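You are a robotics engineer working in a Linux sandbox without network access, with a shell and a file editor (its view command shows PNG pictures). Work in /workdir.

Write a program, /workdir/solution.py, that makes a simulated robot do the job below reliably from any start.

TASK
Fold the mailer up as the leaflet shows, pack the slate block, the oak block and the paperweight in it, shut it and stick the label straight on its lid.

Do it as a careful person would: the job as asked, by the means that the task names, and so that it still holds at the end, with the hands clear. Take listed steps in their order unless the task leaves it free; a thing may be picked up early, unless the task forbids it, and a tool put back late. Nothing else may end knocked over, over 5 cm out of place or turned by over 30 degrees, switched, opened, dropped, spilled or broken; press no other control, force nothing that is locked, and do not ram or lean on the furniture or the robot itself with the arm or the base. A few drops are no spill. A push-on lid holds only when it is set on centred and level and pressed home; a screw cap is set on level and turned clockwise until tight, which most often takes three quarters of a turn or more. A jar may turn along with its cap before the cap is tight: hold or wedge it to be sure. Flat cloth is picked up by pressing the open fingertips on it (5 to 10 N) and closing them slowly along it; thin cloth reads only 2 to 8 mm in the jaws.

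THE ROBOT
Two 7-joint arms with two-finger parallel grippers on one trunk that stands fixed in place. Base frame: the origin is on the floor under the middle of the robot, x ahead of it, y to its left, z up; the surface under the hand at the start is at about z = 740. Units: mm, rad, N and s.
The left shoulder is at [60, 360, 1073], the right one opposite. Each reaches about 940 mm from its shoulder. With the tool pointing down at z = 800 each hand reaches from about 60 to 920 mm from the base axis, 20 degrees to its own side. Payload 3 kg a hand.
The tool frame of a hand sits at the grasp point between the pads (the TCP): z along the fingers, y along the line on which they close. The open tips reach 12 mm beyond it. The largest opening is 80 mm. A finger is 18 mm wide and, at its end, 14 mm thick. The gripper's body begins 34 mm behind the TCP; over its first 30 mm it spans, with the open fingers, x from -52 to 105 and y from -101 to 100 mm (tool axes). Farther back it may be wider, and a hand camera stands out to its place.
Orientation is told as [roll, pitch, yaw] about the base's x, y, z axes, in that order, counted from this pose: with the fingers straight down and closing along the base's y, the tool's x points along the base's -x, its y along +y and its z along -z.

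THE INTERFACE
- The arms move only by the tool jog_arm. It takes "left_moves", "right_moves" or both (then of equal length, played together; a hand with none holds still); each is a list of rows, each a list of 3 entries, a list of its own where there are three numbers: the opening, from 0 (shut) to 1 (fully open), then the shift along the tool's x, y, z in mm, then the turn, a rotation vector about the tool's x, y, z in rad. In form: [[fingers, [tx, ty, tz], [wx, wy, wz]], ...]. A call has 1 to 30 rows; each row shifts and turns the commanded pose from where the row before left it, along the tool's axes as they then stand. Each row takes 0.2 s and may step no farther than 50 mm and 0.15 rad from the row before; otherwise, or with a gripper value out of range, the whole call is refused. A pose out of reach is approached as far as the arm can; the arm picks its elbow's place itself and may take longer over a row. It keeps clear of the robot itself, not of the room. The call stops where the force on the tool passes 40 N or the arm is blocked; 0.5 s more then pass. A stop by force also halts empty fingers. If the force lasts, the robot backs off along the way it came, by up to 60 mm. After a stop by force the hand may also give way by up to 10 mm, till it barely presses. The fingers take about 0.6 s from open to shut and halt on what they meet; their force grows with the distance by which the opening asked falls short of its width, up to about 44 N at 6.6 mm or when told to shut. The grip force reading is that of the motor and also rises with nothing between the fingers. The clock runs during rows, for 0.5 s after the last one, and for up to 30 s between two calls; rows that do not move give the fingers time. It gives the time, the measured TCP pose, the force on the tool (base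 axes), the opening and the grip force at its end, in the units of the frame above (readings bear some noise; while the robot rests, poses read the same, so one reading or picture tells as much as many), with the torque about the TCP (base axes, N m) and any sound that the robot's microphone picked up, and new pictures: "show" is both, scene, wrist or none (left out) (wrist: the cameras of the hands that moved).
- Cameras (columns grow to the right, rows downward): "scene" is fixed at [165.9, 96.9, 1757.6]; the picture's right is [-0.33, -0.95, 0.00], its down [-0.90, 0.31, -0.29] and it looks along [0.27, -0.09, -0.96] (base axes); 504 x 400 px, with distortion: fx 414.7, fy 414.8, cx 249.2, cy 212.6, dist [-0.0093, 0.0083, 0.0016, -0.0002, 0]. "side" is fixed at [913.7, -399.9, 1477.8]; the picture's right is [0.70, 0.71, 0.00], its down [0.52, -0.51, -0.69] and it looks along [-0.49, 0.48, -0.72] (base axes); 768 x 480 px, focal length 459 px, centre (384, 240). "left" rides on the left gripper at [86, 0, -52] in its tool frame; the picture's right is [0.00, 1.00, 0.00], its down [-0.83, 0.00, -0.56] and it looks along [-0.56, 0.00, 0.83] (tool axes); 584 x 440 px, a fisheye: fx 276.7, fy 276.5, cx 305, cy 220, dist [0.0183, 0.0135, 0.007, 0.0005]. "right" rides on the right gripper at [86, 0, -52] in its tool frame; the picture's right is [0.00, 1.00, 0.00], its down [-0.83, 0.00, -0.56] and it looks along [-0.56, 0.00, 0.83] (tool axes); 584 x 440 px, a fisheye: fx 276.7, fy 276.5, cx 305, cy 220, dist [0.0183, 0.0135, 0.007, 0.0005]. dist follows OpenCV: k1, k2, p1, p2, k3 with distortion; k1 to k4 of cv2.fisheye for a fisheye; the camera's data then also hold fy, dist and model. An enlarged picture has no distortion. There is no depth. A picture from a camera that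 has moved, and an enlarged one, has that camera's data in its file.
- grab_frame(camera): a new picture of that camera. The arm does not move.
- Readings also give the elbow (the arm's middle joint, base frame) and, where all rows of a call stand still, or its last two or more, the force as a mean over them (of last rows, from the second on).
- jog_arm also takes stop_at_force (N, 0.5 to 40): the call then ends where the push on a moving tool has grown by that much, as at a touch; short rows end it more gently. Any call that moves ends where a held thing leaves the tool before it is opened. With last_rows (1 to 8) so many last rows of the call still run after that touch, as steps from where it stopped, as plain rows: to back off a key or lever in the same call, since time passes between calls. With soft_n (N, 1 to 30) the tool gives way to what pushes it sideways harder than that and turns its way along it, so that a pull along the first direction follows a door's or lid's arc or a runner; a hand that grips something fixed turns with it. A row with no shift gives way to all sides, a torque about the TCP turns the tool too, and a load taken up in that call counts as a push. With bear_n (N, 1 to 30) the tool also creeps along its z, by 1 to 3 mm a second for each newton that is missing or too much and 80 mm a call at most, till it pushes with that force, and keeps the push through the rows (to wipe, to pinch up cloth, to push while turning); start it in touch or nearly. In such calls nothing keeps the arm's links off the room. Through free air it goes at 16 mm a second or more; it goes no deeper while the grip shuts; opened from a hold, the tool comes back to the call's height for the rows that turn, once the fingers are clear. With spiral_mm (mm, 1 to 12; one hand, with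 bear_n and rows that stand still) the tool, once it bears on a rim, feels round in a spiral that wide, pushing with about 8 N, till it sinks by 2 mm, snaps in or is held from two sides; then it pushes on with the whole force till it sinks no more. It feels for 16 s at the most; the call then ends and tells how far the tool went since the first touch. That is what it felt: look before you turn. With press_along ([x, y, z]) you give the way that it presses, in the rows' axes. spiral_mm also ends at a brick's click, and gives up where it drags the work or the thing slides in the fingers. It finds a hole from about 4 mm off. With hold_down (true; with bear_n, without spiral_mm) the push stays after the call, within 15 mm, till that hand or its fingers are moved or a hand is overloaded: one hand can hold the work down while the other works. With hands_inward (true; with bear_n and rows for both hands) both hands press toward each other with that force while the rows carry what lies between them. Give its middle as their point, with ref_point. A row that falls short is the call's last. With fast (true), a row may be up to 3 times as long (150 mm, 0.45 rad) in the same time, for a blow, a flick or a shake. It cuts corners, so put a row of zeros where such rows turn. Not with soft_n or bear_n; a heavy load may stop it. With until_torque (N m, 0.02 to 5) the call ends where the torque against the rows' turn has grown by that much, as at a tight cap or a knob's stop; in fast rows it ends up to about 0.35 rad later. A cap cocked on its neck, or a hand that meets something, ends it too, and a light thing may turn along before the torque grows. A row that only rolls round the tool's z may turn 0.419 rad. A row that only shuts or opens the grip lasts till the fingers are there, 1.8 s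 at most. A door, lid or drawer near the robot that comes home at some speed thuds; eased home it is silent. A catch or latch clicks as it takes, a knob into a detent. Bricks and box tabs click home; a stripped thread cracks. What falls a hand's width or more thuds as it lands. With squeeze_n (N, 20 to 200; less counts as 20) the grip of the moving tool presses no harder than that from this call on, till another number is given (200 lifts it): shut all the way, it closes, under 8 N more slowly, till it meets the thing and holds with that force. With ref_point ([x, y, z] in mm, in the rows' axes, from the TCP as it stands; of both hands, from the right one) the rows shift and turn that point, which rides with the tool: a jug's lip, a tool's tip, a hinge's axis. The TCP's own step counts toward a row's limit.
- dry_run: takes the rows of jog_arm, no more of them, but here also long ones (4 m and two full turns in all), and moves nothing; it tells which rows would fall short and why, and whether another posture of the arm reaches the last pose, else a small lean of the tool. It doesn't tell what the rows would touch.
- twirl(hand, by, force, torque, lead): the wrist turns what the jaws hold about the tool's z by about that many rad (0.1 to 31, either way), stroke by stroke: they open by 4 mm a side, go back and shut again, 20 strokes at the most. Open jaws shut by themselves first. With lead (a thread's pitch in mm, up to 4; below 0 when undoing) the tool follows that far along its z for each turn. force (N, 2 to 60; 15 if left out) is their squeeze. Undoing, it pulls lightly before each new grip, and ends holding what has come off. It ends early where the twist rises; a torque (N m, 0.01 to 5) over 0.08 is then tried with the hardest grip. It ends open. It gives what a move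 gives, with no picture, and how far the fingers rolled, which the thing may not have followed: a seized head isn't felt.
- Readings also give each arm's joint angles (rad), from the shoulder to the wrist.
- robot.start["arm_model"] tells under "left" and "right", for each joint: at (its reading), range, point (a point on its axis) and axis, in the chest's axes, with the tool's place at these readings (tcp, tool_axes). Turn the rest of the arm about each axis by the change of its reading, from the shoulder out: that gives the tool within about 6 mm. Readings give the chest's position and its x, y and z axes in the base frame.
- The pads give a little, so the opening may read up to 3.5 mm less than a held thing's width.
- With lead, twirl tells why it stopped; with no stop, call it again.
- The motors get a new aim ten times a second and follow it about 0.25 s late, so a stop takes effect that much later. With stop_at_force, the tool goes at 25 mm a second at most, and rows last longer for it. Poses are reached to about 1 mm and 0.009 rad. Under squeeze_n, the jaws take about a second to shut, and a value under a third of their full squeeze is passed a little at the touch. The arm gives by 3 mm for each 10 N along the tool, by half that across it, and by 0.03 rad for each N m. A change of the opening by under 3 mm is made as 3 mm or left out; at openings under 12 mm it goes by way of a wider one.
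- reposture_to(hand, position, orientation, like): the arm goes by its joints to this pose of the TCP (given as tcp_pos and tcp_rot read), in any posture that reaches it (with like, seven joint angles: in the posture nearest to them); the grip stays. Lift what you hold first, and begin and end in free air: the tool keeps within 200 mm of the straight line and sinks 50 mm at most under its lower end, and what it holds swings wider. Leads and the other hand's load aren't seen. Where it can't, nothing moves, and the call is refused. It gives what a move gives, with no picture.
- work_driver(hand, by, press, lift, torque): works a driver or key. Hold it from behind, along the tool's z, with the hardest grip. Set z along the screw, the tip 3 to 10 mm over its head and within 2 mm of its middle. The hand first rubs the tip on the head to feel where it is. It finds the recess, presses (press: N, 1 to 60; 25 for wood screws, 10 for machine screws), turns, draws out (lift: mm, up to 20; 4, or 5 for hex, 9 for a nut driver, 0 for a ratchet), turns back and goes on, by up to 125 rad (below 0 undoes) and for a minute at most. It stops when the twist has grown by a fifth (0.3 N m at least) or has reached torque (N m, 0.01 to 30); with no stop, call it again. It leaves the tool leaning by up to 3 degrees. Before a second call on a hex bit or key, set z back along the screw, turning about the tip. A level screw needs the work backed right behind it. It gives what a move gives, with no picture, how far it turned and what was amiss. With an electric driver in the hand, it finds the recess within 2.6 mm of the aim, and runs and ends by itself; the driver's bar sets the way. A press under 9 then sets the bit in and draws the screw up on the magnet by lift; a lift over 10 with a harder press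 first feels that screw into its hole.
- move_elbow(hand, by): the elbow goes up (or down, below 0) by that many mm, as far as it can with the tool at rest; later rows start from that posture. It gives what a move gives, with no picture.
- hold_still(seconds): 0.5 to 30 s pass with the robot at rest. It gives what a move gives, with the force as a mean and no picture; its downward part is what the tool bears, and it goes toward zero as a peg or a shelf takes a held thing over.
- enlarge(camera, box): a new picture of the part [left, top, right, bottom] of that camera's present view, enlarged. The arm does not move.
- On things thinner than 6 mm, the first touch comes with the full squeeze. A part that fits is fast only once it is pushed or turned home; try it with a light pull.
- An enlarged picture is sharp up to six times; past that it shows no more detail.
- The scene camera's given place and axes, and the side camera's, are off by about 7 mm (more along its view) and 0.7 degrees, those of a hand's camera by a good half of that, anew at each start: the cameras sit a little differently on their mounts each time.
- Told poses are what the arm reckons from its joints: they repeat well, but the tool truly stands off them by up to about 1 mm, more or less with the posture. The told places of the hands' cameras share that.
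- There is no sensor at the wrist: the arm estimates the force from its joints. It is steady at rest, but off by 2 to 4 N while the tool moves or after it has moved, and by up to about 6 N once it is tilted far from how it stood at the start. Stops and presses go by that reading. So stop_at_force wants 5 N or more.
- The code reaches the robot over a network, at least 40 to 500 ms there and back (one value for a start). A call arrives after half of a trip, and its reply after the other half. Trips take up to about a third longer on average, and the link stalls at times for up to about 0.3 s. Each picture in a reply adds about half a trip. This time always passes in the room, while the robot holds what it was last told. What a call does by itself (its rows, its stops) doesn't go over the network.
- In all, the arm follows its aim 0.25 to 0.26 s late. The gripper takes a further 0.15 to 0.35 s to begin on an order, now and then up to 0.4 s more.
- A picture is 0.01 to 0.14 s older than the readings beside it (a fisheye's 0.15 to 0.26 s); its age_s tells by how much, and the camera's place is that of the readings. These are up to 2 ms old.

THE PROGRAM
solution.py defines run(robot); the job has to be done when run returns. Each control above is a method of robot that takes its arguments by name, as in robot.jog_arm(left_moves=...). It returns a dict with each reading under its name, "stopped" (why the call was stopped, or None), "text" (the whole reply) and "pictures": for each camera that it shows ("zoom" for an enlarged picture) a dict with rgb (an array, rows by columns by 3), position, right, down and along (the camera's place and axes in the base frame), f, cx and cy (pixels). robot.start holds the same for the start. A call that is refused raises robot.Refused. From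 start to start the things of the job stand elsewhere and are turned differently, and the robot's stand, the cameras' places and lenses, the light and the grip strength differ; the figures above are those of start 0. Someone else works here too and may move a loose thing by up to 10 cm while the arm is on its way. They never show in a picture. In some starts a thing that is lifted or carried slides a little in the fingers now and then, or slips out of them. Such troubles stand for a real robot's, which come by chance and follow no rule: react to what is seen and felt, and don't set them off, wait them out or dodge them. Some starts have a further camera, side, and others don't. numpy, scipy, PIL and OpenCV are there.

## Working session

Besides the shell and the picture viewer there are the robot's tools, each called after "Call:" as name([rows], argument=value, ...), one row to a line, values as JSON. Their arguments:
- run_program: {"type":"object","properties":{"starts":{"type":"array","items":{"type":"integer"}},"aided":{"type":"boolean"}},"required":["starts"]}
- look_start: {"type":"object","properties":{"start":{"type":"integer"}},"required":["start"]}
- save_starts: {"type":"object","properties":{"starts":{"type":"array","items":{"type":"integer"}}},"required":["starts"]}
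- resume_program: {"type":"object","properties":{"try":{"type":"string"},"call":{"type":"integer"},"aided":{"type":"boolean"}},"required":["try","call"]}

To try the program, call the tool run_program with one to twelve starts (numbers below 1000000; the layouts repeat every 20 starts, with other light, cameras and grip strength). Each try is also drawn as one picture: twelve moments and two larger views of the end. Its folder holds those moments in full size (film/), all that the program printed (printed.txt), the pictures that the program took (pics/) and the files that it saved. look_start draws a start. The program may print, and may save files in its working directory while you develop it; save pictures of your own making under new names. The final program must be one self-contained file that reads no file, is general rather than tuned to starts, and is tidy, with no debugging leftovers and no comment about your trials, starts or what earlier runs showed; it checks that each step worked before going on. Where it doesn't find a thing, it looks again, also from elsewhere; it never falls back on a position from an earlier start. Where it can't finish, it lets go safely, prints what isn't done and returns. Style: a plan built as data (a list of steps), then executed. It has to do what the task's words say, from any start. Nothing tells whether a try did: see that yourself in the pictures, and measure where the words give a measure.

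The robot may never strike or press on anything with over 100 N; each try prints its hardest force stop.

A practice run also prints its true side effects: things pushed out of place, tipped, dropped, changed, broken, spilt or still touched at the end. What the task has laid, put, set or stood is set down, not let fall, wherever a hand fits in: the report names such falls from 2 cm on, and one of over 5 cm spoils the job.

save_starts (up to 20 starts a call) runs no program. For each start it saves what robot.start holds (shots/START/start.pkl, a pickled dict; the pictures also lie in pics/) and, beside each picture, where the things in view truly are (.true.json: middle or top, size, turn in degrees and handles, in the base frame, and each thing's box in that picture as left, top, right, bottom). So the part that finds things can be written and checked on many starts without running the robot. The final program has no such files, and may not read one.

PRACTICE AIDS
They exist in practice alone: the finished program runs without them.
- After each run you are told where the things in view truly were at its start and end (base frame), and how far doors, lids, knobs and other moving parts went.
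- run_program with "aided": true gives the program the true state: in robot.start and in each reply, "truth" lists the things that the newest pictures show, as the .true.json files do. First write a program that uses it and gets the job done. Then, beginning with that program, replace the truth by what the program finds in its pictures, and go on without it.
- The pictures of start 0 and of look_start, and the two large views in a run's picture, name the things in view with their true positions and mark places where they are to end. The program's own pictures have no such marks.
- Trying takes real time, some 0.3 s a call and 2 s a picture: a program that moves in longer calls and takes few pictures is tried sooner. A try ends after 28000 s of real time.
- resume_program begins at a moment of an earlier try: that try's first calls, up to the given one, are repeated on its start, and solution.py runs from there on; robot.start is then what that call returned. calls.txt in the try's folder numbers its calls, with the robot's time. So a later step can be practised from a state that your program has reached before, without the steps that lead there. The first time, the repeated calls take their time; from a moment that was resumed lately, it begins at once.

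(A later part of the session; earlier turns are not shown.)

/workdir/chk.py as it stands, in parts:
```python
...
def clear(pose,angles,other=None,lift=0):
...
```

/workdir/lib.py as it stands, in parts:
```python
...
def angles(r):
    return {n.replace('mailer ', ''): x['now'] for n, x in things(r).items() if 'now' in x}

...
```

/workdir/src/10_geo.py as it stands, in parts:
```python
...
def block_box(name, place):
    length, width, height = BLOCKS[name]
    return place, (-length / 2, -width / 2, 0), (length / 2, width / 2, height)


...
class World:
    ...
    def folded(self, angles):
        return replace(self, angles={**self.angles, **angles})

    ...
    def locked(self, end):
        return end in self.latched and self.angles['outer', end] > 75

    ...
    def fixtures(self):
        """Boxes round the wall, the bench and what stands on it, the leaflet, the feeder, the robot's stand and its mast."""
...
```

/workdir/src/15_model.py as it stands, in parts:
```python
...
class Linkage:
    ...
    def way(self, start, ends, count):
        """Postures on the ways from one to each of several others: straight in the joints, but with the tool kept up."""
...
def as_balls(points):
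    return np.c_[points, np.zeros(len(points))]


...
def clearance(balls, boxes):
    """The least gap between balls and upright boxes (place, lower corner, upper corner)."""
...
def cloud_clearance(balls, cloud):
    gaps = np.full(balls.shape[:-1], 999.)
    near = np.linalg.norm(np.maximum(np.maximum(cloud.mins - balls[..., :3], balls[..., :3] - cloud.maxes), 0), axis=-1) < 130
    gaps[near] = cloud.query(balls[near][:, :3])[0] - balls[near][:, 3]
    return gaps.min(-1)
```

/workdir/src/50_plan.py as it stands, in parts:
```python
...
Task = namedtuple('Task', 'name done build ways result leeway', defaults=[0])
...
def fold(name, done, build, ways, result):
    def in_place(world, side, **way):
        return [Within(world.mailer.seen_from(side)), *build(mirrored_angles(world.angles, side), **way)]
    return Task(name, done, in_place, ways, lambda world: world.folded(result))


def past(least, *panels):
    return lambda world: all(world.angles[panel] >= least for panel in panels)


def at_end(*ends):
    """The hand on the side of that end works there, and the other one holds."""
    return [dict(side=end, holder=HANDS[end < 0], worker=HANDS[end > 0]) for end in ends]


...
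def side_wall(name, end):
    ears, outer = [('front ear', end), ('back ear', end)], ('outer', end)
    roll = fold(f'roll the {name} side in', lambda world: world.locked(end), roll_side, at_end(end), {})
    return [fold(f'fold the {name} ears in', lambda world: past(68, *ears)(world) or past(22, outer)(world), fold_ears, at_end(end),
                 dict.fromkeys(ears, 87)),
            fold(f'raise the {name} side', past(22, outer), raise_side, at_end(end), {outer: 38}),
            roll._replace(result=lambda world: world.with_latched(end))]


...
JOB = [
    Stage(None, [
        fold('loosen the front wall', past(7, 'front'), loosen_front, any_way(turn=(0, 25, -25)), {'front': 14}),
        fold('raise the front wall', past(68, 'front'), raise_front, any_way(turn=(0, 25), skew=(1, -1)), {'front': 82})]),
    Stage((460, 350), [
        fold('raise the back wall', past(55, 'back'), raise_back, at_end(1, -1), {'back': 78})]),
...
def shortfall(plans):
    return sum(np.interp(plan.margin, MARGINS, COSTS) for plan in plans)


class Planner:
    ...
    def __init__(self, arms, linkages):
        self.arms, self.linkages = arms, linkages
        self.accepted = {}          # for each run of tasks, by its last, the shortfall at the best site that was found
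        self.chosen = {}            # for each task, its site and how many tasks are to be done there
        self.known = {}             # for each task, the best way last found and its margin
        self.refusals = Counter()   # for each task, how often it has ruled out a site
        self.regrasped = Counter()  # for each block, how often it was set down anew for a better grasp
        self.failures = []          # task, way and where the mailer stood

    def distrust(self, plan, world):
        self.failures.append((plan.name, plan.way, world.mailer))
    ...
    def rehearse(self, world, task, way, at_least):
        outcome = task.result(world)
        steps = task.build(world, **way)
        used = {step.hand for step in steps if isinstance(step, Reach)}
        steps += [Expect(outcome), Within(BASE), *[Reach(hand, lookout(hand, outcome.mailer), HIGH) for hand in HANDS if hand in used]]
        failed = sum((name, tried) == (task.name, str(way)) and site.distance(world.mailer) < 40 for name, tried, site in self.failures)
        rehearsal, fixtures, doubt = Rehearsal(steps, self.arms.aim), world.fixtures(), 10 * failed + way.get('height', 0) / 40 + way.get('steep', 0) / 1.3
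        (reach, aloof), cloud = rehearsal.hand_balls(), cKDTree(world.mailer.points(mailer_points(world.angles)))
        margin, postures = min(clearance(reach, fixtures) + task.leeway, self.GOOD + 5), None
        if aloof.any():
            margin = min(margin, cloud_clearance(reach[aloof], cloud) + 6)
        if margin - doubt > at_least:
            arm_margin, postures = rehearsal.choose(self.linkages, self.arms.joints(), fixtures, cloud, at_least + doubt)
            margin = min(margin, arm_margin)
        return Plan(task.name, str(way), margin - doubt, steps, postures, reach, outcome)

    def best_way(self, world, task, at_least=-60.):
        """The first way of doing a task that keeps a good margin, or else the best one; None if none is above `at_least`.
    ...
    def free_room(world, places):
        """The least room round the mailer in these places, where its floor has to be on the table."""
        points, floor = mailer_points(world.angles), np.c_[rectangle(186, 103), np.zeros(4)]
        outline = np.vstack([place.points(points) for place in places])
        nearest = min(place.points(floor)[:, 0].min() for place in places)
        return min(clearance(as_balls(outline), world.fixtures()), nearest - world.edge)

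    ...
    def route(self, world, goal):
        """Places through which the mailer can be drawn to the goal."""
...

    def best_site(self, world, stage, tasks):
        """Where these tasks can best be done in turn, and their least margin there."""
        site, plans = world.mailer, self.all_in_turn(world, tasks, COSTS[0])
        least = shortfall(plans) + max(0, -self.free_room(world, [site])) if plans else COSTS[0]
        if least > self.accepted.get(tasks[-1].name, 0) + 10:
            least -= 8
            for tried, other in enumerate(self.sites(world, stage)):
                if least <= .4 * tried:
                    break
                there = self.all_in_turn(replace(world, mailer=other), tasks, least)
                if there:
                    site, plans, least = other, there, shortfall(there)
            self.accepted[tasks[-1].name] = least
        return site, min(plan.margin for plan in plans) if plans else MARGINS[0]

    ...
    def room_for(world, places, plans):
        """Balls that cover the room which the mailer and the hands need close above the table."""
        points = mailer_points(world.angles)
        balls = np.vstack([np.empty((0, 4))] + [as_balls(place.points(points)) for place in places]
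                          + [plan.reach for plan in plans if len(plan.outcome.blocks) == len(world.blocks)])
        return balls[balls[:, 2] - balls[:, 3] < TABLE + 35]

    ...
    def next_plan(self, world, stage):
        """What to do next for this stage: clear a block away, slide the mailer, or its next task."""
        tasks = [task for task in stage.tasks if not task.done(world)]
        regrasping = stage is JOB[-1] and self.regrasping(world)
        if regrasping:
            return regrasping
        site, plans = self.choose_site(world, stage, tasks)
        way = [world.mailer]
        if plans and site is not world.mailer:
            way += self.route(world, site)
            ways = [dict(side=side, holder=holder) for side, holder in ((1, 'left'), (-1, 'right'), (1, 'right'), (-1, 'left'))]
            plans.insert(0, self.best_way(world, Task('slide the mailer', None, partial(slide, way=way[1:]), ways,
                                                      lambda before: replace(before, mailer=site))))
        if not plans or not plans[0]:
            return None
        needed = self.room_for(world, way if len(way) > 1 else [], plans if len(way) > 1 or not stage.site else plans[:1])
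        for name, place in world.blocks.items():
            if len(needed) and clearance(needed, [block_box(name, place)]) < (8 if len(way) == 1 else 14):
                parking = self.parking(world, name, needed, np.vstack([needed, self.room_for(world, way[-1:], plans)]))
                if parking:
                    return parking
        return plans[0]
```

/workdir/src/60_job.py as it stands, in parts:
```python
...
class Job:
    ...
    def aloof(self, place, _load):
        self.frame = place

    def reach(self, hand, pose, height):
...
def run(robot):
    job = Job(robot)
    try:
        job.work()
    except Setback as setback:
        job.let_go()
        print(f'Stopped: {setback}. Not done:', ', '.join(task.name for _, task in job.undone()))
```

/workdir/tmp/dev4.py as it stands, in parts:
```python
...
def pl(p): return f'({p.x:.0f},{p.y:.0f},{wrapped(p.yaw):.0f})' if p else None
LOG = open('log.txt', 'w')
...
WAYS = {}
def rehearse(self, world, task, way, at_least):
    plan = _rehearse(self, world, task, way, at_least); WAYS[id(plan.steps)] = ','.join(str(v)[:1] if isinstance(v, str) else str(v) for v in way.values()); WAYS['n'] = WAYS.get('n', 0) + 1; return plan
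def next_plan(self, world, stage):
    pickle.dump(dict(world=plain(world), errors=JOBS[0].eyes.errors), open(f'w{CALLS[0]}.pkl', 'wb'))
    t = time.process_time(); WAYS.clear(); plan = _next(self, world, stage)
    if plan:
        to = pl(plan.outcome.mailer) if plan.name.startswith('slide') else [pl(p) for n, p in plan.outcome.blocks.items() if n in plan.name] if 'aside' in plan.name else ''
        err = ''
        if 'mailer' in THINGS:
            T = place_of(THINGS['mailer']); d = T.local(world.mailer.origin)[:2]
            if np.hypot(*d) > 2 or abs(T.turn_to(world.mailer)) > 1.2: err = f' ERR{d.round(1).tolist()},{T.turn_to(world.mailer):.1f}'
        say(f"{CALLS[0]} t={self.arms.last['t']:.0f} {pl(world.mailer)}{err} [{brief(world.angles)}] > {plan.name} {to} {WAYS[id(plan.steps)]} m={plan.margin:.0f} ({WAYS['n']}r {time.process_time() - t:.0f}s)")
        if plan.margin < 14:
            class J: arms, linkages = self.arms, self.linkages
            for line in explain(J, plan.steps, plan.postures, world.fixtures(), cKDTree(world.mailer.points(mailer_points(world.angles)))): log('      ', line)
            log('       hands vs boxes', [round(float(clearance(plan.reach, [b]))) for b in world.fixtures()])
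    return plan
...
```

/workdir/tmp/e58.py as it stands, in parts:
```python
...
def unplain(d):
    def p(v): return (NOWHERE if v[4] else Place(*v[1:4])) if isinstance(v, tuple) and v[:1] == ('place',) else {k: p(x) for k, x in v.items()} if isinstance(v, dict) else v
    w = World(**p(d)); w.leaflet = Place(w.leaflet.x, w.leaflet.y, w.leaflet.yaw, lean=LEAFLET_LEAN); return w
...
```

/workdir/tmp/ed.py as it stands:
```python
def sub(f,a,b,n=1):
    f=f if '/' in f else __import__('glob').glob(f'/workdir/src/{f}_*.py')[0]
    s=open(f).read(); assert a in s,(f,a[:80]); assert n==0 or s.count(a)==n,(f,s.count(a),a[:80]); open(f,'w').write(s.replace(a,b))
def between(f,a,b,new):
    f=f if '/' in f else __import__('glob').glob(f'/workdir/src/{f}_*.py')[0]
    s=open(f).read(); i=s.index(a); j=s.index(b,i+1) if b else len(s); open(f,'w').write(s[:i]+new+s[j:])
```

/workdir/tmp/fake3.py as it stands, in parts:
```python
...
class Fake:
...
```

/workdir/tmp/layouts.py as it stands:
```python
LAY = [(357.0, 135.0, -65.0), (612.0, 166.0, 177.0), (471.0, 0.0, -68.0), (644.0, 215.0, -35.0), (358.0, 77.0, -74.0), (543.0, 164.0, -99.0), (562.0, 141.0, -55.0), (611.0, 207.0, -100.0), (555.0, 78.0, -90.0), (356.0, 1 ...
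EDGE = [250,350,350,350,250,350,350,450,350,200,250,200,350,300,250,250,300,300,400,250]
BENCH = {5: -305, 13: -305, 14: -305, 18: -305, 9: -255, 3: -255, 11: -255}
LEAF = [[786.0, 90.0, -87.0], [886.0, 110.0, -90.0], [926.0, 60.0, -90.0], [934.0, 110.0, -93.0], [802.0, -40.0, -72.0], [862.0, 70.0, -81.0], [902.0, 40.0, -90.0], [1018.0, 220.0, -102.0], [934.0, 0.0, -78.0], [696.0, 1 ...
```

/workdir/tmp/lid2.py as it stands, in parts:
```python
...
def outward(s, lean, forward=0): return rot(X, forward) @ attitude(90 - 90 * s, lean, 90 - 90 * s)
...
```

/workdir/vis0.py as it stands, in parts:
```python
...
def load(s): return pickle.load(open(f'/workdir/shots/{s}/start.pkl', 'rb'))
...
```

```bash
cd /workdir && sed -n 520,640p old/solution_run110.py
```

```text
            balls = np.vstack([*self.loads.get(key, ()), Linkage.SHOULDERS, Linkage.HAND])
            balls[FINGERS, 1] *= (opening / 2 + 7) / 47
            swept.append(np.c_[p + balls[:, :3] @ R.T, balls[:, 3]])
        return np.vstack(swept), np.repeat([key in self.loads for key in poses], list(map(len, swept)))

    def poses_of(self, hand, first):
        end = min([start for h, _, start in self.legs if h == hand and start > first] + [len(self.frames)])
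        return [frame[hand] for frame in self.frames[first:end]]

    @staticmethod
    def own_margin(linkage, q, boxes, cloud, with_hand=False):
        balls = linkage.balls(q.reshape(-1, 7)).reshape(*q.shape[:-1], -1, 4)
        outer = balls[..., FOREARM.start:, :] if with_hand else balls[..., FOREARM, :]
        cramped = (q[..., 3] > 2.65) & (-linkage.handedness * q[..., 4] > 1.1)      # the controller then wants more room
        wrist = balls[..., FOREARM.stop - 5:, :]
        margins = [200 * linkage.slack(q), clearance(outer, boxes), cloud_clearance(outer, cloud),
                   clearance(balls[..., ELBOW, :], boxes) - 22,     # the controller puts the elbow only roughly where it is asked
                   (outer[..., 2] - outer[..., 3]).min(-1) - TABLE, gap(balls[..., UPPER_ARM, :], wrist) - 20,
                   np.where(cramped, gap(balls[..., PILLAR, :], wrist) - 90, np.inf)]
        return np.min(margins, (0, 1)), balls

    def try_leg(self, linkage, starts, poses, boxes, cloud):
        """The best few of these postures: their margins, and their joints and balls at each pose."""
        q, track, strain, last = starts, [], np.zeros(len(starts)), None
        for pose in poses:
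            if pose is not last:
                after, miss = linkage.follow(q, *pose[:2])
                strain = np.maximum(strain, np.maximum(abs(after - q).max(1) / .7, miss / 25))
                q, last = after, pose
                track.append(q)
        margins, balls = self.own_margin(linkage, np.array(track), boxes, cloud)
        agility = linkage.agility(np.vstack(track)).reshape(len(track), -1).min(0)
        margins = np.min([margins, 80 * (1 - strain), 300 * (agility - .07)], 0)
        times = np.cumsum([a is not b for a, b in zip(poses, [None] + poses)]) - 1
        best = np.argsort(abs(starts - linkage.rest)[:, :6].sum(1) - np.minimum(margins, self.ENOUGH))[:12]
        return margins[best], np.array(track)[times][:, best], balls[times][:, best]

    def choose(self, linkages, joints, boxes, cloud, at_least=-np.inf):
        """Returns the margin, and the posture for each Reach by its place in the list of steps."""
        options, balls = [], {hand: np.zeros((len(self.frames), HAND.start + len(Linkage.HAND), 4)) for hand in HANDS}
        for hand, index, first in self.legs:
            poses, linkage = self.poses_of(hand, first), linkages[hand]
            starts = joints[hand][None] if index is None else linkage.postures(*poses[0][:2], joints[hand])
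            if not len(starts):
                return -999., None
            options.append(self.try_leg(linkage, starts, poses, boxes, cloud))
            if index is not None and options[-1][0].max() < at_least:
                return options[-1][0].max(), None
            balls[hand][first:first + len(poses)] = options[-1][2][:, 0]
        for _ in range(2):
            least, postures, now = np.inf, {}, dict(joints)
            for (hand, index, first), (margins, track, swept) in zip(self.legs, options):
                other = balls[HANDS[hand == 'left']][first:first + len(track), None]
                margins, effort = np.minimum(margins, gap_between_arms(swept, other).min(0) - 15), 0
                if index is not None:
                    way = linkages[hand].way(now[hand], track[0], 10)
                    free, passing = self.own_margin(linkages[hand], way[1:-1], boxes, cloud, with_hand=True)
                    astray = linkages[hand].wander(way)[0]
                    margins = np.min([margins, free, gap(passing, other[:1]).min(0) - 15, (300 - astray) / 2], 0)
                    effort = abs(track[0] - now[hand]).sum(1) + abs(track[0] - linkages[hand].rest)[:, :6].sum(1)
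                best = np.argmax(np.minimum(margins, self.ENOUGH) - effort)
                postures[index], now[hand] = track[0, best], track[-1, best]
                balls[hand][first:first + len(track)] = swept[:, best]
                if index is not None or len(track) > 1 and abs(track[-1] - track[0]).max() > .3:
                    least = min(least, margins[best])
        return least, postures


# ================================================================ moving the arms

class Arms:
    """Moves the hands through poses given in the base frame, and keeps the latest readings."""

    def __init__(self, robot):
        self.robot, self.last = robot, robot.start
        self.aim = {hand: (*self.pose(hand), FULL if self.width(hand) > 78 else self.width(hand)) for hand in HANDS}
        self.heard = ''

    def pose(self, hand):
        return vec(*self.last[hand + '_tcp_pos']), Rotation.from_euler('xyz', self.last[hand + '_tcp_rot']).as_matrix() @ DOWN

    def push(self, hand):
        return -vec(*self.last[hand + '_wrist_force'])

    def width(self, hand):
        return self.last[hand + '_gripper_width']

    def holds(self, hand):
        return self.aim[hand][2] == 0 and self.width(hand) > .8

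    def joints(self):
        return {hand: vec(*self.last[hand + '_joint angles']) for hand in HANDS}

    def call(self, name, **arguments):
        try:
            self.last = {**self.last, **getattr(self.robot, name)(**arguments)}
        except self.robot.Refused as refusal:
            raise Setback(f'{name} was refused: {refusal}')
        self.heard += ' '.join(line for line in self.last['text'].split('\n') if 'heard' in line)

    def take_pose_as_aim(self, *hands):
        for hand in hands:
            self.aim[hand] = (*self.pose(hand), self.aim[hand][2])

    def go(self, paths, speed=45., turn=.145, **options):
        """Plays the paths. Returns whether a touch that was asked for ended them."""
        rows = in_step(self.aim, paths, speed, turn)
        while rows:
            moves = {hand + '_moves': [] for hand in paths}
            for row in rows[:30]:
                for hand, (p, R, opening) in row.items():
                    start, axes, _ = self.aim[hand]
                    moves[hand + '_moves'].append([float(np.clip(opening / FULL, 0, 1)), (axes.T @ (p - start)).tolist(),
                                                   Rotation.from_matrix(axes.T @ R).as_rotvec().tolist()])
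                self.aim.update(row)
            self.call('jog_arm', **moves, **options)
            stop = self.last['stopped']
            if stop or 'out of reach' in self.last['text']:
                self.take_pose_as_aim(*paths)
                if stop and 'as much as was asked' in stop:
                    return True
grab_frame replies have no readings. Each run reply costs ~2.5k tokens a start: keep prints out (log.txt in the run folder; grep '>' for the tasks).
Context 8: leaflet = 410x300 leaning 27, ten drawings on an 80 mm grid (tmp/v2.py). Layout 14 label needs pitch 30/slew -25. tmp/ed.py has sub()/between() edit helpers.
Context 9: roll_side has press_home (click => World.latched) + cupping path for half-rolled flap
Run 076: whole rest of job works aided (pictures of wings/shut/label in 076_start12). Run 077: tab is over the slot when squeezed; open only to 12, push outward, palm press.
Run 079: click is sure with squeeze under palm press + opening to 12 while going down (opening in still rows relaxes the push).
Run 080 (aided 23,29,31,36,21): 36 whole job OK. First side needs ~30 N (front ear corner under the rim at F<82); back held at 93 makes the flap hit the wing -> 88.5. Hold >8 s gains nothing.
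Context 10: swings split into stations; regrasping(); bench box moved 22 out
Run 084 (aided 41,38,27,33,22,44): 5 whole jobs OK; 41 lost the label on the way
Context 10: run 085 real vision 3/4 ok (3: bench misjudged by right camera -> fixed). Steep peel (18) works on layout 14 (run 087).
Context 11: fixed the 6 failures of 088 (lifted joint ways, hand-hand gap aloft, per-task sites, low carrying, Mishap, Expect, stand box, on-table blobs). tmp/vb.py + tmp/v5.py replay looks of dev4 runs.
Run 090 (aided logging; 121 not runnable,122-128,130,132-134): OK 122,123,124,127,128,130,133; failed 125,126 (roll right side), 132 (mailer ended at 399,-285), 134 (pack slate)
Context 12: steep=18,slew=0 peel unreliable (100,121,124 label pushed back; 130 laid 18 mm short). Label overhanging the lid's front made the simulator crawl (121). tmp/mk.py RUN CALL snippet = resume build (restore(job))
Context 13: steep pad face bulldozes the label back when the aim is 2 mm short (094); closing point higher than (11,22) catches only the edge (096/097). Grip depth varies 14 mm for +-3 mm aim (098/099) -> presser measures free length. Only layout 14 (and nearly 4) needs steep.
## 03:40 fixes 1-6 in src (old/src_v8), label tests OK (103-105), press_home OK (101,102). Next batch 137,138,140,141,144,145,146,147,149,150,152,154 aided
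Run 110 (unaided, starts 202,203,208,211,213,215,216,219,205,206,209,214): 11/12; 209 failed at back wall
```

```bash
cd /workdir && cat > tmp/r1.py <<'EOF'
"""replay of planning from a saved world on the kinematic stand-in: python3 tmp/r1.py RUN CALL LAYOUT"""
import sys
ARGS = sys.argv[1:]; __name__ = 'x'
exec(open('/workdir/tmp/fake3.py').read())
d = glob.glob(f'/workdir/runs/{ARGS[0]}*')[0]; N = int(ARGS[2]); LOG = open('/workdir/tmp/r1.log', 'w')
W = unplain(pickle.load(open(f'{d}/w{ARGS[1]}.pkl', 'rb'))['world'])
world_of = lambda n: W
print('edge', W.edge, 'bench', W.bench, 'leaflet', pl(W.leaflet), 'feeder', pl(W.feeder), {n: pl(p) for n, p in W.blocks.items()})
_park = Planner.parking
def parking(self, world, name, needed, wanted):
    print('   parking', name, pl(world.blocks[name]), 'chosen', {k: (pl(v[0]), v[1]) for k, v in self.chosen.items()}); return _park(self, world, name, needed, wanted)
Planner.parking = parking
run(Fake(N))
EOF
export OMP_NUM_THREADS=1 OPENBLAS_NUM_THREADS=1; nproc; (time python3 -u tmp/r1.py 111 287 9) 2>&1 | cut -c1-200 | head -40
```

```text
1
edge 200.0 bench -255.0 leaflet (688,90,-93) feeder (447,458,-52) {'slate block': '(678,457,-1)', 'oak block': '(280,-170,90)', 'paperweight': '(555,305,0)'}
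0 t=14 (476,141,-78) [F=82 B=65 rFe=87 rBe=87] > raise the right side  1,l,r m=5 (11r 5s)
0 t=58 (476,141,-78) [F=82 B=65 rFe=87 rBe=87 rO=38] > roll the right side in  1,l,r m=25 (2r 1s)
0 t=114 (476,141,-78) [F=89 B=89 rI=90] > slide the mailer (460,100,-78) -1,r m=25 (48r 11s)
0 t=133 (460,100,-78) [F=89 B=89 rI=90] > fold the left ears in  -1,r,l m=11 (3r 1s)
0 t=202 (460,100,-78) [F=89 B=89 rI=90 lFe=87 lBe=87] > raise the left side  -1,r,l m=24 (4r 1s)
0 t=255 (460,100,-78) [F=89 B=89 rI=90 lFe=87 lBe=87 lO=38] > roll the left side in  -1,r,l m=22 (2r 1s)
0 t=314 (460,100,-78) [F=89 B=89 rI=90 lI=90] > pack the slate block  l,180,300.0 m=-2 (2061r 93s)
0 t=353 (460,100,-78) [F=89 B=89 rI=90 lI=90] > slide the mailer (550,100,-90) -1,r m=25 (888r 39s)
0 t=375 (550,100,-90) [F=89 B=89 rI=90 lI=90] > pack the oak block  l,0,140.0 m=12 (34r 3s)
0 t=412 (550,100,-90) [F=89 B=89 rI=90 lI=90] > pack the paperweight  l,180,60.0 m=15 (19r 5s)
0 t=444 (550,100,-90) [F=89 B=89 rI=90 lI=90] > crease the tuck  1,r,l m=25 (16r 4s)
0 t=492 (550,100,-90) [F=89 B=89 K=42 rI=90 lI=90] > crease the lid  -1,r m=14 (14r 4s)
0 t=527 (550,100,-90) [F=89 B=89 L=35 K=36 rI=90 lI=90] > crease the left wing  -1,r,l m=25 (1r 0s)
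0 t=570 (550,100,-90) [F=89 B=89 L=28 K=36 rI=90 lI=90 lLw=34] > crease the right wing  1,l,r m=25 (1r 0s)
0 t=615 (550,100,-90) [F=89 B=89 L=26 K=36 rI=90 rLw=34 lI=90 lLw=34] > put the wings in  1,l,r m=21 (1r 0s)
0 t=645 (550,100,-90) [F=89 B=89 L=39 K=40 rI=90 rLw=88 lI=90 lLw=88] > shut the lid  -1,r,l m=25 (1r 0s)
0 t=703 (550,100,-90) [F=89 B=89 L=91 K=90 rI=90 rLw=88 lI=90 lLw=88] > lay the label on  1,r,l,0,0,45 m=8 (1r 0s)
0 t=777 (550,100,-90) [F=89 B=89 L=91 K=90 rI=90 rLw=88 lI=90 lLw=88] > press the label down  l,-90 m=25 (1r 0s)

real	2m51.615s
user	2m50.375s
sys	0m1.196s
```

```bash
cd /workdir && grep -h -E " > " runs/106_*/log.txt runs/108*/log.txt runs/109*/log.txt | grep -E "m=-|m=[0-4] " | cut -c1-170; echo; grep -h -E "m=-|m=[0-4] " tmp/fake_*.out | cut -c1-170 | head -40
```

```text
424 t=864 (520,80,-90) [F=89 B=89 rI=90 lI=90] > pack the slate block  r,180,60.0 m=-3 (574r 42s)
431 t=829 (528,37,-88) [F=89 B=89 rI=90 lI=90] > pack the oak block  r,180,140.0 m=3 (42r 12s)
147 t=360 (360,49,-77) [F=82 B=80 L=5] > slide the mailer (535,120,-90) -1,r m=-24 (4r 1s)
359 t=882 (492,48,-102) [F=89 B=89 rI=90 lI=90] > pack the slate block  r,0,300.0 m=4 (1358r 152s)
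423 t=1111 (490,80,-102) [F=89 B=89 L=3 rI=90 lI=90] > pack the paperweight  l,0,300.0 m=3 (24r 2s)
599 t=1546 (475,83,-100) [F=89 B=89 L=91 K=90 rI=90 rLw=88 lI=90 lLw=88] > lay the label on  1,r,l,18,-22,45 m=-2 (1r 1s)
359 t=884 (492,48,-102) [F=89 B=89 rI=90 lI=90] > pack the slate block  r,0,300.0 m=4 (1700r 125s)
419 t=1102 (489,80,-102) [F=89 B=89 L=3 rI=90 lI=90] > pack the paperweight  l,180,300.0 m=3 (13r 1s)

0 t=1049 (460,80,-90) [F=89 B=89 L=91 K=90 rI=90 rLw=88 lI=90 lLw=88] > lay the label on  1,r,l,18,-22,45 m=-1 (1r 0s)
0 t=644 (505,90,-78) [F=89 B=89 rI=90 lI=90] > pack the slate block  r,0,60.0 m=-1 (2501r 192s)
0 t=10 (644,215,-35) [] > loosen the front wall  -1,l,r,0 m=-2 (12r 3s)
0 t=643 (535,70,-90) [F=89 B=89 rI=90 lI=90] > pack the oak block  r,180,140.0 m=4 (22r 8s)
0 t=705 (555,70,-78) [F=89 B=89 rI=90 lI=90] > pack the oak block  r,180,140.0 m=-1 (689r 30s)
```

```bash
cd /workdir; grep -v -E "s (jog_arm|reposture_to|grab_frame|hold_still)$" runs/110_start208/calls.txt runs/110_start219/calls.txt runs/110_start209/calls.txt | head -20
cat > tmp/p2.py <<'EOF'
exec(open('tmp/ed.py').read())
sub('50', """        self.failures = []          # task, way and where the mailer stood
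""", """        self.failures = []          # task, way and where the mailer stood
        self.stuck = ()             # the blocks that cannot be moved aside from where the mailer stands
""")
sub('50', """    def rehearse(self, world, task, way, at_least):
        outcome""", """    def obstacles(self, world, outcome):
        return world.fixtures() + [block_box(name, place) for name, place in world.blocks.items()
                                   if name in self.stuck and outcome.blocks.get(name) is place]

    def rehearse(self, world, task, way, at_least):
        outcome""")
sub('50', """        margin, postures = min(clearance(reach, fixtures) + task.leeway, self.GOOD + 5), None
        if aloof.any():
            margin = min(margin, cloud_clearance(reach[aloof], cloud) + 6)
""", """        margin, postures = min(clearance(reach, self.obstacles(world, outcome)) + task.leeway, self.GOOD + 5), None
        if aloof.any():
            spare = cloud_clearance(reach[aloof], cloud) + 6
            margin = min(margin, spare, 3 * spare)      # the empty mailer tips over at a touch
""")
sub('50', """    @staticmethod
    def free_room(world, places):""", """    def free_room(self, world, places):""")
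sub('50', "return min(clearance(as_balls(outline), world.fixtures()), nearest - world.edge)", "return min(clearance(as_balls(outline), self.obstacles(world, world)), nearest - world.edge)")
sub('50', """    def best_site(self, world, stage, tasks):""", """    def sliding(self, world, way):
        ways = [dict(side=side, holder=holder) for side, holder in ((1, 'left'), (-1, 'right'), (1, 'right'), (-1, 'left'))]
        return self.best_way(world, Task('slide the mailer', None, partial(slide, way=way), ways, lambda before: replace(before, mailer=way[-1])))

    def best_site(self, world, stage, tasks):""")
sub('50', """                if there:
                    site, plans, least = other, there, shortfall(there)
""", """                sliding = there and self.sliding(world, self.route(world, other))
                if sliding and shortfall([sliding, *there]) < least:
                    site, plans, least = other, there, shortfall([sliding, *there])
""")
sub('50', """    def next_plan(self, world, stage):
        \"\"\"What to do next for this stage: clear a block away, slide the mailer, or its next task.\"\"\"
        tasks = [task for task in stage.tasks if not task.done(world)]
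        regrasping = stage is JOB[-1] and self.regrasping(world)
""", """    def next_plan(self, world, stage, stuck=()):
        \"\"\"What to do next for this stage: clear a block away, slide the mailer, or its next task.\"\"\"
        tasks, self.stuck = [task for task in stage.tasks if not task.done(world)], stuck
        regrasping = stage is JOB[-1] and not stuck and self.regrasping(world)
""")
sub('50', """            ways = [dict(side=side, holder=holder) for side, holder in ((1, 'left'), (-1, 'right'), (1, 'right'), (-1, 'left'))]
            plans.insert(0, self.best_way(world, Task('slide the mailer', None, partial(slide, way=way[1:]), ways,
                                                      lambda before: replace(before, mailer=site))))
""", """            plans.insert(0, self.sliding(world, way[1:]))
""")
sub('50', """            if len(needed) and clearance(needed, [block_box(name, place)]) < (8 if len(way) == 1 else 14):
                parking = self.parking(world, name, needed, np.vstack([needed, self.room_for(world, way[-1:], plans)]))
                if parking:
                    return parking
        return plans[0]
""", """            if name not in stuck and len(needed) and clearance(needed, [block_box(name, place)]) < (8 if len(way) == 1 else 14):
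                parking = self.parking(world, name, needed, np.vstack([needed, self.room_for(world, way[-1:], plans)]))
                if parking:
                    return parking
                self.chosen.clear()
                return self.next_plan(world, stage, (*stuck, name)) or plans[0]
        return plans[0]
""")
EOF
python3 tmp/p2.py && sed -i 's/^def next_plan(self, world, stage):/def next_plan(self, world, stage, stuck=()):\n    if stuck: say("   STUCK", stuck); return _next(self, world, stage, stuck)/' tmp/dev4.py && grep -n -A3 "^def next_plan" tmp/dev4.py | cut -c1-150
export OMP_NUM_THREADS=1 OPENBLAS_NUM_THREADS=1; (time timeout 500 python3 -u tmp/r1.py 111 213 9) 2>&1 | cut -c1-200 | head -40
```

```text
58:def next_plan(self, world, stage, stuck=()):
59-    if stuck: say("   STUCK", stuck); return _next(self, world, stage, stuck)
60-    pickle.dump(dict(world=plain(world), errors=JOBS[0].eyes.errors), open(f'w{CALLS[0]}.pkl', 'wb'))
61-    t = time.process_time(); WAYS.clear(); plan = _next(self, world, stage)
edge 200.0 bench -255.0 leaflet (688,90,-93) feeder (447,458,-52) {'slate block': '(678,457,-1)', 'oak block': '(280,-170,90)', 'paperweight': '(515,-164,42)'}
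   parking paperweight (515,-164,42) chosen {'fold the right ears in': ('(475,140,-78)', 3)}
0 t=14 (364,97,-90) [F=82 B=79 L=3] > move the paperweight aside ['(555,305,0)'] l,0,300.0 m=18 (168r 27s)
0 t=46 (364,97,-90) [F=82 B=79 L=3] > slide the mailer (475,140,-78) -1,l m=2 (4r 1s)
0 t=72 (475,140,-78) [F=82 B=79 L=3] > fold the right ears in  1,l,r m=10 (3r 1s)
0 t=145 (475,140,-78) [F=82 B=79 L=3 rFe=87 rBe=87] > raise the right side  1,l,r m=5 (4r 1s)
0 t=189 (475,140,-78) [F=82 B=79 L=3 rFe=87 rBe=87 rO=38] > roll the right side in  1,l,r m=25 (2r 1s)
0 t=247 (475,140,-78) [F=89 B=89 L=3 rI=90] > slide the mailer (460,100,-78) -1,l m=25 (51r 12s)
0 t=274 (460,100,-78) [F=89 B=89 L=3 rI=90] > fold the left ears in  -1,r,l m=11 (3r 1s)
0 t=344 (460,100,-78) [F=89 B=89 L=3 rI=90 lFe=87 lBe=87] > raise the left side  -1,r,l m=24 (4r 1s)
0 t=397 (460,100,-78) [F=89 B=89 L=3 rI=90 lFe=87 lBe=87 lO=38] > roll the left side in  -1,r,l m=22 (2r 1s)
0 t=455 (460,100,-78) [F=89 B=89 L=3 rI=90 lI=90] > pack the slate block  l,180,300.0 m=-2 (1742r 84s)
0 t=494 (460,100,-78) [F=89 B=89 L=3 rI=90 lI=90] > slide the mailer (520,70,-102) -1,r m=25 (1319r 56s)
0 t=514 (520,70,-102) [F=89 B=89 L=3 rI=90 lI=90] > pack the oak block  l,0,140.0 m=5 (23r 3s)
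0 t=549 (520,70,-102) [F=89 B=89 L=3 rI=90 lI=90] > pack the paperweight  l,180,300.0 m=2 (331r 12s)
0 t=589 (520,70,-102) [F=89 B=89 L=3 rI=90 lI=90] > crease the tuck  1,r,l m=25 (16r 5s)
0 t=655 (520,70,-102) [F=89 B=89 L=3 K=42 rI=90 lI=90] > crease the lid  1,l m=25 (14r 4s)
0 t=690 (520,70,-102) [F=89 B=89 L=35 K=36 rI=90 lI=90] > crease the left wing  -1,r,l m=25 (1r 0s)
0 t=732 (520,70,-102) [F=89 B=89 L=28 K=36 rI=90 lI=90 lLw=34] > crease the right wing  1,l,r m=25 (1r 0s)
0 t=781 (520,70,-102) [F=89 B=89 L=26 K=36 rI=90 rLw=34 lI=90 lLw=34] > put the wings in  1,l,r m=10 (1r 0s)
0 t=823 (520,70,-102) [F=89 B=89 L=39 K=40 rI=90 rLw=88 lI=90 lLw=88] > shut the lid  -1,r,l m=25 (1r 0s)
0 t=890 (520,70,-102) [F=89 B=89 L=91 K=90 rI=90 rLw=88 lI=90 lLw=88] > lay the label on  1,r,l,0,0,45 m=14 (1r 0s)
0 t=958 (520,70,-102) [F=89 B=89 L=91 K=90 rI=90 rLw=88 lI=90 lLw=88] > press the label down  l,-90 m=25 (1r 0s)

real	3m36.357s
user	3m35.621s
sys	0m0.684s
```

```bash
cd /workdir && grep -h -E "> (raise the right side|roll the right side in|fold the right ears)" runs/106_*/log.txt | sed -E 's/^[0-9]+ t=[0-9]+ //' | cut -c1-120 | sort -t'>' -k2 | head -50; grep -h -B1 -A1 -E "rFe=8[0-9] rBe=8[0-9]\] > slide" runs/106_*/log.txt | grep " > " | cut -c1-150
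```

```text
(525,35,-90) [F=82 B=77 L=4] > fold the right ears in  1,l,r m=14 (3r 1s)
(505,140,-102) [F=82 B=75 L=3] > fold the right ears in  1,l,r m=18 (3r 1s)
(474,65,-90) [F=82 B=77] > fold the right ears in  1,l,r m=25 (3r 1s)
(474,70,-90) [F=82 B=77 L=3] > fold the right ears in  1,l,r m=25 (3r 1s)
(475,70,-89) [F=82 B=76 L=3] > fold the right ears in  1,l,r m=25 (3r 1s)
(475,70,-90) [F=82 B=77 L=3] > fold the right ears in  1,l,r m=25 (3r 1s)
(475,70,-90) [F=82 B=77 L=3] > fold the right ears in  1,l,r m=25 (3r 1s)
(475,70,-90) [F=82 B=77 L=3] > fold the right ears in  1,l,r m=25 (3r 1s)
(476,65,-90) [F=82 B=77] > fold the right ears in  1,l,r m=25 (3r 1s)
(534,120,-91) [F=82 B=75 L=4] > fold the right ears in  1,l,r m=25 (3r 1s)
(535,119,-90) [F=82 B=76 L=6] > fold the right ears in  1,l,r m=25 (3r 1s)
(535,120,-90) [F=82 B=77 L=3] > fold the right ears in  1,l,r m=25 (3r 1s)
(504,140,-102) [F=82 B=61 rFe=87 rBe=87] > raise the right side  1,l,r m=10 (4r 2s)
(534,119,-91) [F=82 B=60 L=5 rFe=87 rBe=87] > raise the right side  1,l,r m=10 (4r 2s)
(565,170,-90) [F=82 B=62 rFe=87 rBe=87] > raise the right side  1,l,r m=15 (1r 1s)
(474,70,-90) [F=82 B=63 L=3 rFe=87 rBe=87] > raise the right side  1,l,r m=15 (4r 1s)
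(475,70,-90) [F=82 B=63 L=3 rFe=87 rBe=87] > raise the right side  1,l,r m=15 (4r 1s)
(473,66,-90) [F=82 B=66 rFe=87 rBe=87] > raise the right side  1,l,r m=15 (4r 2s)
(474,70,-90) [F=82 B=64 L=3 rFe=87 rBe=87] > raise the right side  1,l,r m=15 (4r 2s)
(475,65,-90) [F=82 B=63 L=3 rFe=87 rBe=87] > raise the right side  1,l,r m=15 (4r 2s)
(475,70,-90) [F=82 B=66 rFe=87 rBe=87] > raise the right side  1,l,r m=15 (4r 2s)
(474,70,-89) [F=82 B=63 rFe=87 rBe=87] > raise the right side  1,l,r m=16 (4r 1s)
(535,120,-90) [F=82 B=62 L=4 rFe=87 rBe=87] > raise the right side  1,l,r m=16 (4r 2s)
(535,120,-90) [F=82 B=65 L=3 rFe=87 rBe=87] > raise the right side  1,l,r m=16 (4r 2s)
(526,35,-89) [F=82 B=62 L=3 rFe=87 rBe=87] > raise the right side  1,l,r m=20 (4r 2s)
(533,119,-92) [F=82 B=62 L=3 rFe=87 rBe=87 rO=37] > roll the right side in  1,l,r m=19 (2r 1s)
(474,140,-90) [F=82 B=64 rFe=87 rBe=87 rO=36] > roll the right side in  1,l,r m=22 (1r 0s)
(526,36,-89) [F=82 B=63 rFe=87 rBe=87 rO=37] > roll the right side in  1,l,r m=22 (2r 1s)
(474,71,-89) [F=82 B=64 rFe=87 rBe=87 rO=38] > roll the right side in  1,l,r m=24 (2r 1s)
(476,65,-90) [F=82 B=64 rFe=87 rBe=87 rO=37] > roll the right side in  1,l,r m=24 (2r 1s)
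(472,65,-90) [F=82 B=67 rFe=87 rBe=87 rO=38] > roll the right side in  1,l,r m=25 (2r 1s)
(473,70,-90) [F=82 B=65 rFe=87 rBe=87 rO=38] > roll the right side in  1,l,r m=25 (2r 1s)
(474,71,-90) [F=82 B=65 rFe=87 rBe=87 rO=38] > roll the right side in  1,l,r m=25 (2r 1s)
(475,70,-89) [F=82 B=64 rFe=87 rBe=87 rO=38] > roll the right side in  1,l,r m=25 (2r 1s)
(475,71,-90) [F=82 B=66 rFe=87 rBe=87 rO=38] > roll the right side in  1,l,r m=25 (2r 1s)
(534,120,-90) [F=82 B=65 L=4 rFe=87 rBe=87 rO=40] > roll the right side in  1,l,r m=25 (2r 1s)
(535,120,-90) [F=82 B=64 rFe=87 rBe=87 rO=38] > roll the right side in  1,l,r m=25 (2r 1s)
282 t=578 (504,140,-102) [F=82 B=62 rFe=87 rBe=87] > slide the mailer (565,170,-90) -1,l m=25 (2r 1s)
```

```bash
cd /workdir && cat > tmp/p3.py <<'EOF'
exec(open('tmp/ed.py').read())
sub('50', """    ears, outer = [('front ear', end), ('back ear', end)], ('outer', end)
    roll = fold(f'roll the {name} side in', lambda world: world.locked(end), roll_side, at_end(end), {})
    return [fold(f'fold the {name} ears in', lambda world: past(68, *ears)(world) or past(22, outer)(world), fold_ears, at_end(end),
                 dict.fromkeys(ears, 87)),
""", """    def with_ears_in(world):
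        \"\"\"Folding its ear pushes a loose back wall outward.\"\"\"
        return world.folded({**dict.fromkeys(ears, 87), 'back': world.angles['back'] if world.latched else 64})

    ears, outer = [('front ear', end), ('back ear', end)], ('outer', end)
    ears_in = fold(f'fold the {name} ears in', lambda world: past(68, *ears)(world) or past(22, outer)(world), fold_ears, at_end(end), {})
    roll = fold(f'roll the {name} side in', lambda world: world.locked(end), roll_side, at_end(end), {})
    return [ears_in._replace(result=with_ears_in),
""")
EOF
python3 tmp/p3.py
sed -i 's/^run(Fake(N))/if len(ARGS) > 3: exec(ARGS[3])\nrun(Fake(N))/' tmp/r1.py
export OMP_NUM_THREADS=1 OPENBLAS_NUM_THREADS=1; (time timeout 200 python3 -u tmp/r1.py 111 287 9 "
_pi = Planner.__init__
def pi(s, *a): _pi(s, *a); s.chosen['raise the right side'] = (Place(505,200,-90), 2)
Planner.__init__ = pi
JOB[:] = JOB[:4]") 2>&1 | cut -c1-200 | head -40;  (time timeout 300 python3 -u tmp/r1.py 111 213 9 "JOB[:] = JOB[:4]") 2>&1 | cut -c1-200 | head -40
```

```text
edge 200.0 bench -255.0 leaflet (688,90,-93) feeder (447,458,-52) {'slate block': '(678,457,-1)', 'oak block': '(280,-170,90)', 'paperweight': '(555,305,0)'}
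   parking paperweight (555,305,0) chosen {'raise the right side': ('(505,200,-90)', 2)}
   STUCK ('paperweight',)
0 t=14 (476,141,-78) [F=82 B=65 rFe=87 rBe=87] > raise the right side  1,l,r m=5 (782r 19s)
0 t=58 (476,141,-78) [F=82 B=65 rFe=87 rBe=87 rO=38] > roll the right side in  1,l,r m=25 (2r 1s)
0 t=114 (476,141,-78) [F=89 B=89 rI=90] > slide the mailer (460,100,-78) -1,r m=25 (70r 14s)
0 t=133 (460,100,-78) [F=89 B=89 rI=90] > fold the left ears in  -1,r,l m=11 (6r 1s)
0 t=202 (460,100,-78) [F=89 B=89 rI=90 lFe=87 lBe=87] > raise the left side  -1,r,l m=24 (7r 2s)
0 t=255 (460,100,-78) [F=89 B=89 rI=90 lFe=87 lBe=87 lO=38] > roll the left side in  -1,r,l m=22 (5r 1s)

real	0m39.468s
user	0m39.060s
sys	0m0.380s
edge 200.0 bench -255.0 leaflet (688,90,-93) feeder (447,458,-52) {'slate block': '(678,457,-1)', 'oak block': '(280,-170,90)', 'paperweight': '(515,-164,42)'}
   parking paperweight (515,-164,42) chosen {'fold the right ears in': ('(475,140,-78)', 3)}
0 t=14 (364,97,-90) [F=82 B=79 L=3] > move the paperweight aside ['(555,305,0)'] l,0,300.0 m=18 (161r 25s)
0 t=46 (364,97,-90) [F=82 B=79 L=3] > slide the mailer (475,140,-78) -1,l m=2 (4r 1s)
0 t=72 (475,140,-78) [F=82 B=79 L=3] > fold the right ears in  1,l,r m=10 (3r 1s)
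0 t=145 (475,140,-78) [F=82 B=64 L=3 rFe=87 rBe=87] > raise the right side  1,l,r m=5 (4r 1s)
0 t=189 (475,140,-78) [F=82 B=64 L=3 rFe=87 rBe=87 rO=38] > roll the right side in  1,l,r m=25 (2r 1s)
0 t=245 (475,140,-78) [F=89 B=89 L=3 rI=90] > slide the mailer (460,100,-78) -1,l m=25 (69r 17s)
0 t=272 (460,100,-78) [F=89 B=89 L=3 rI=90] > fold the left ears in  -1,r,l m=11 (6r 2s)
0 t=342 (460,100,-78) [F=89 B=89 L=3 rI=90 lFe=87 lBe=87] > raise the left side  -1,r,l m=24 (7r 2s)
0 t=395 (460,100,-78) [F=89 B=89 L=3 rI=90 lFe=87 lBe=87 lO=38] > roll the left side in  -1,r,l m=22 (5r 1s)

real	0m53.077s
user	0m52.440s
sys	0m0.628s
```

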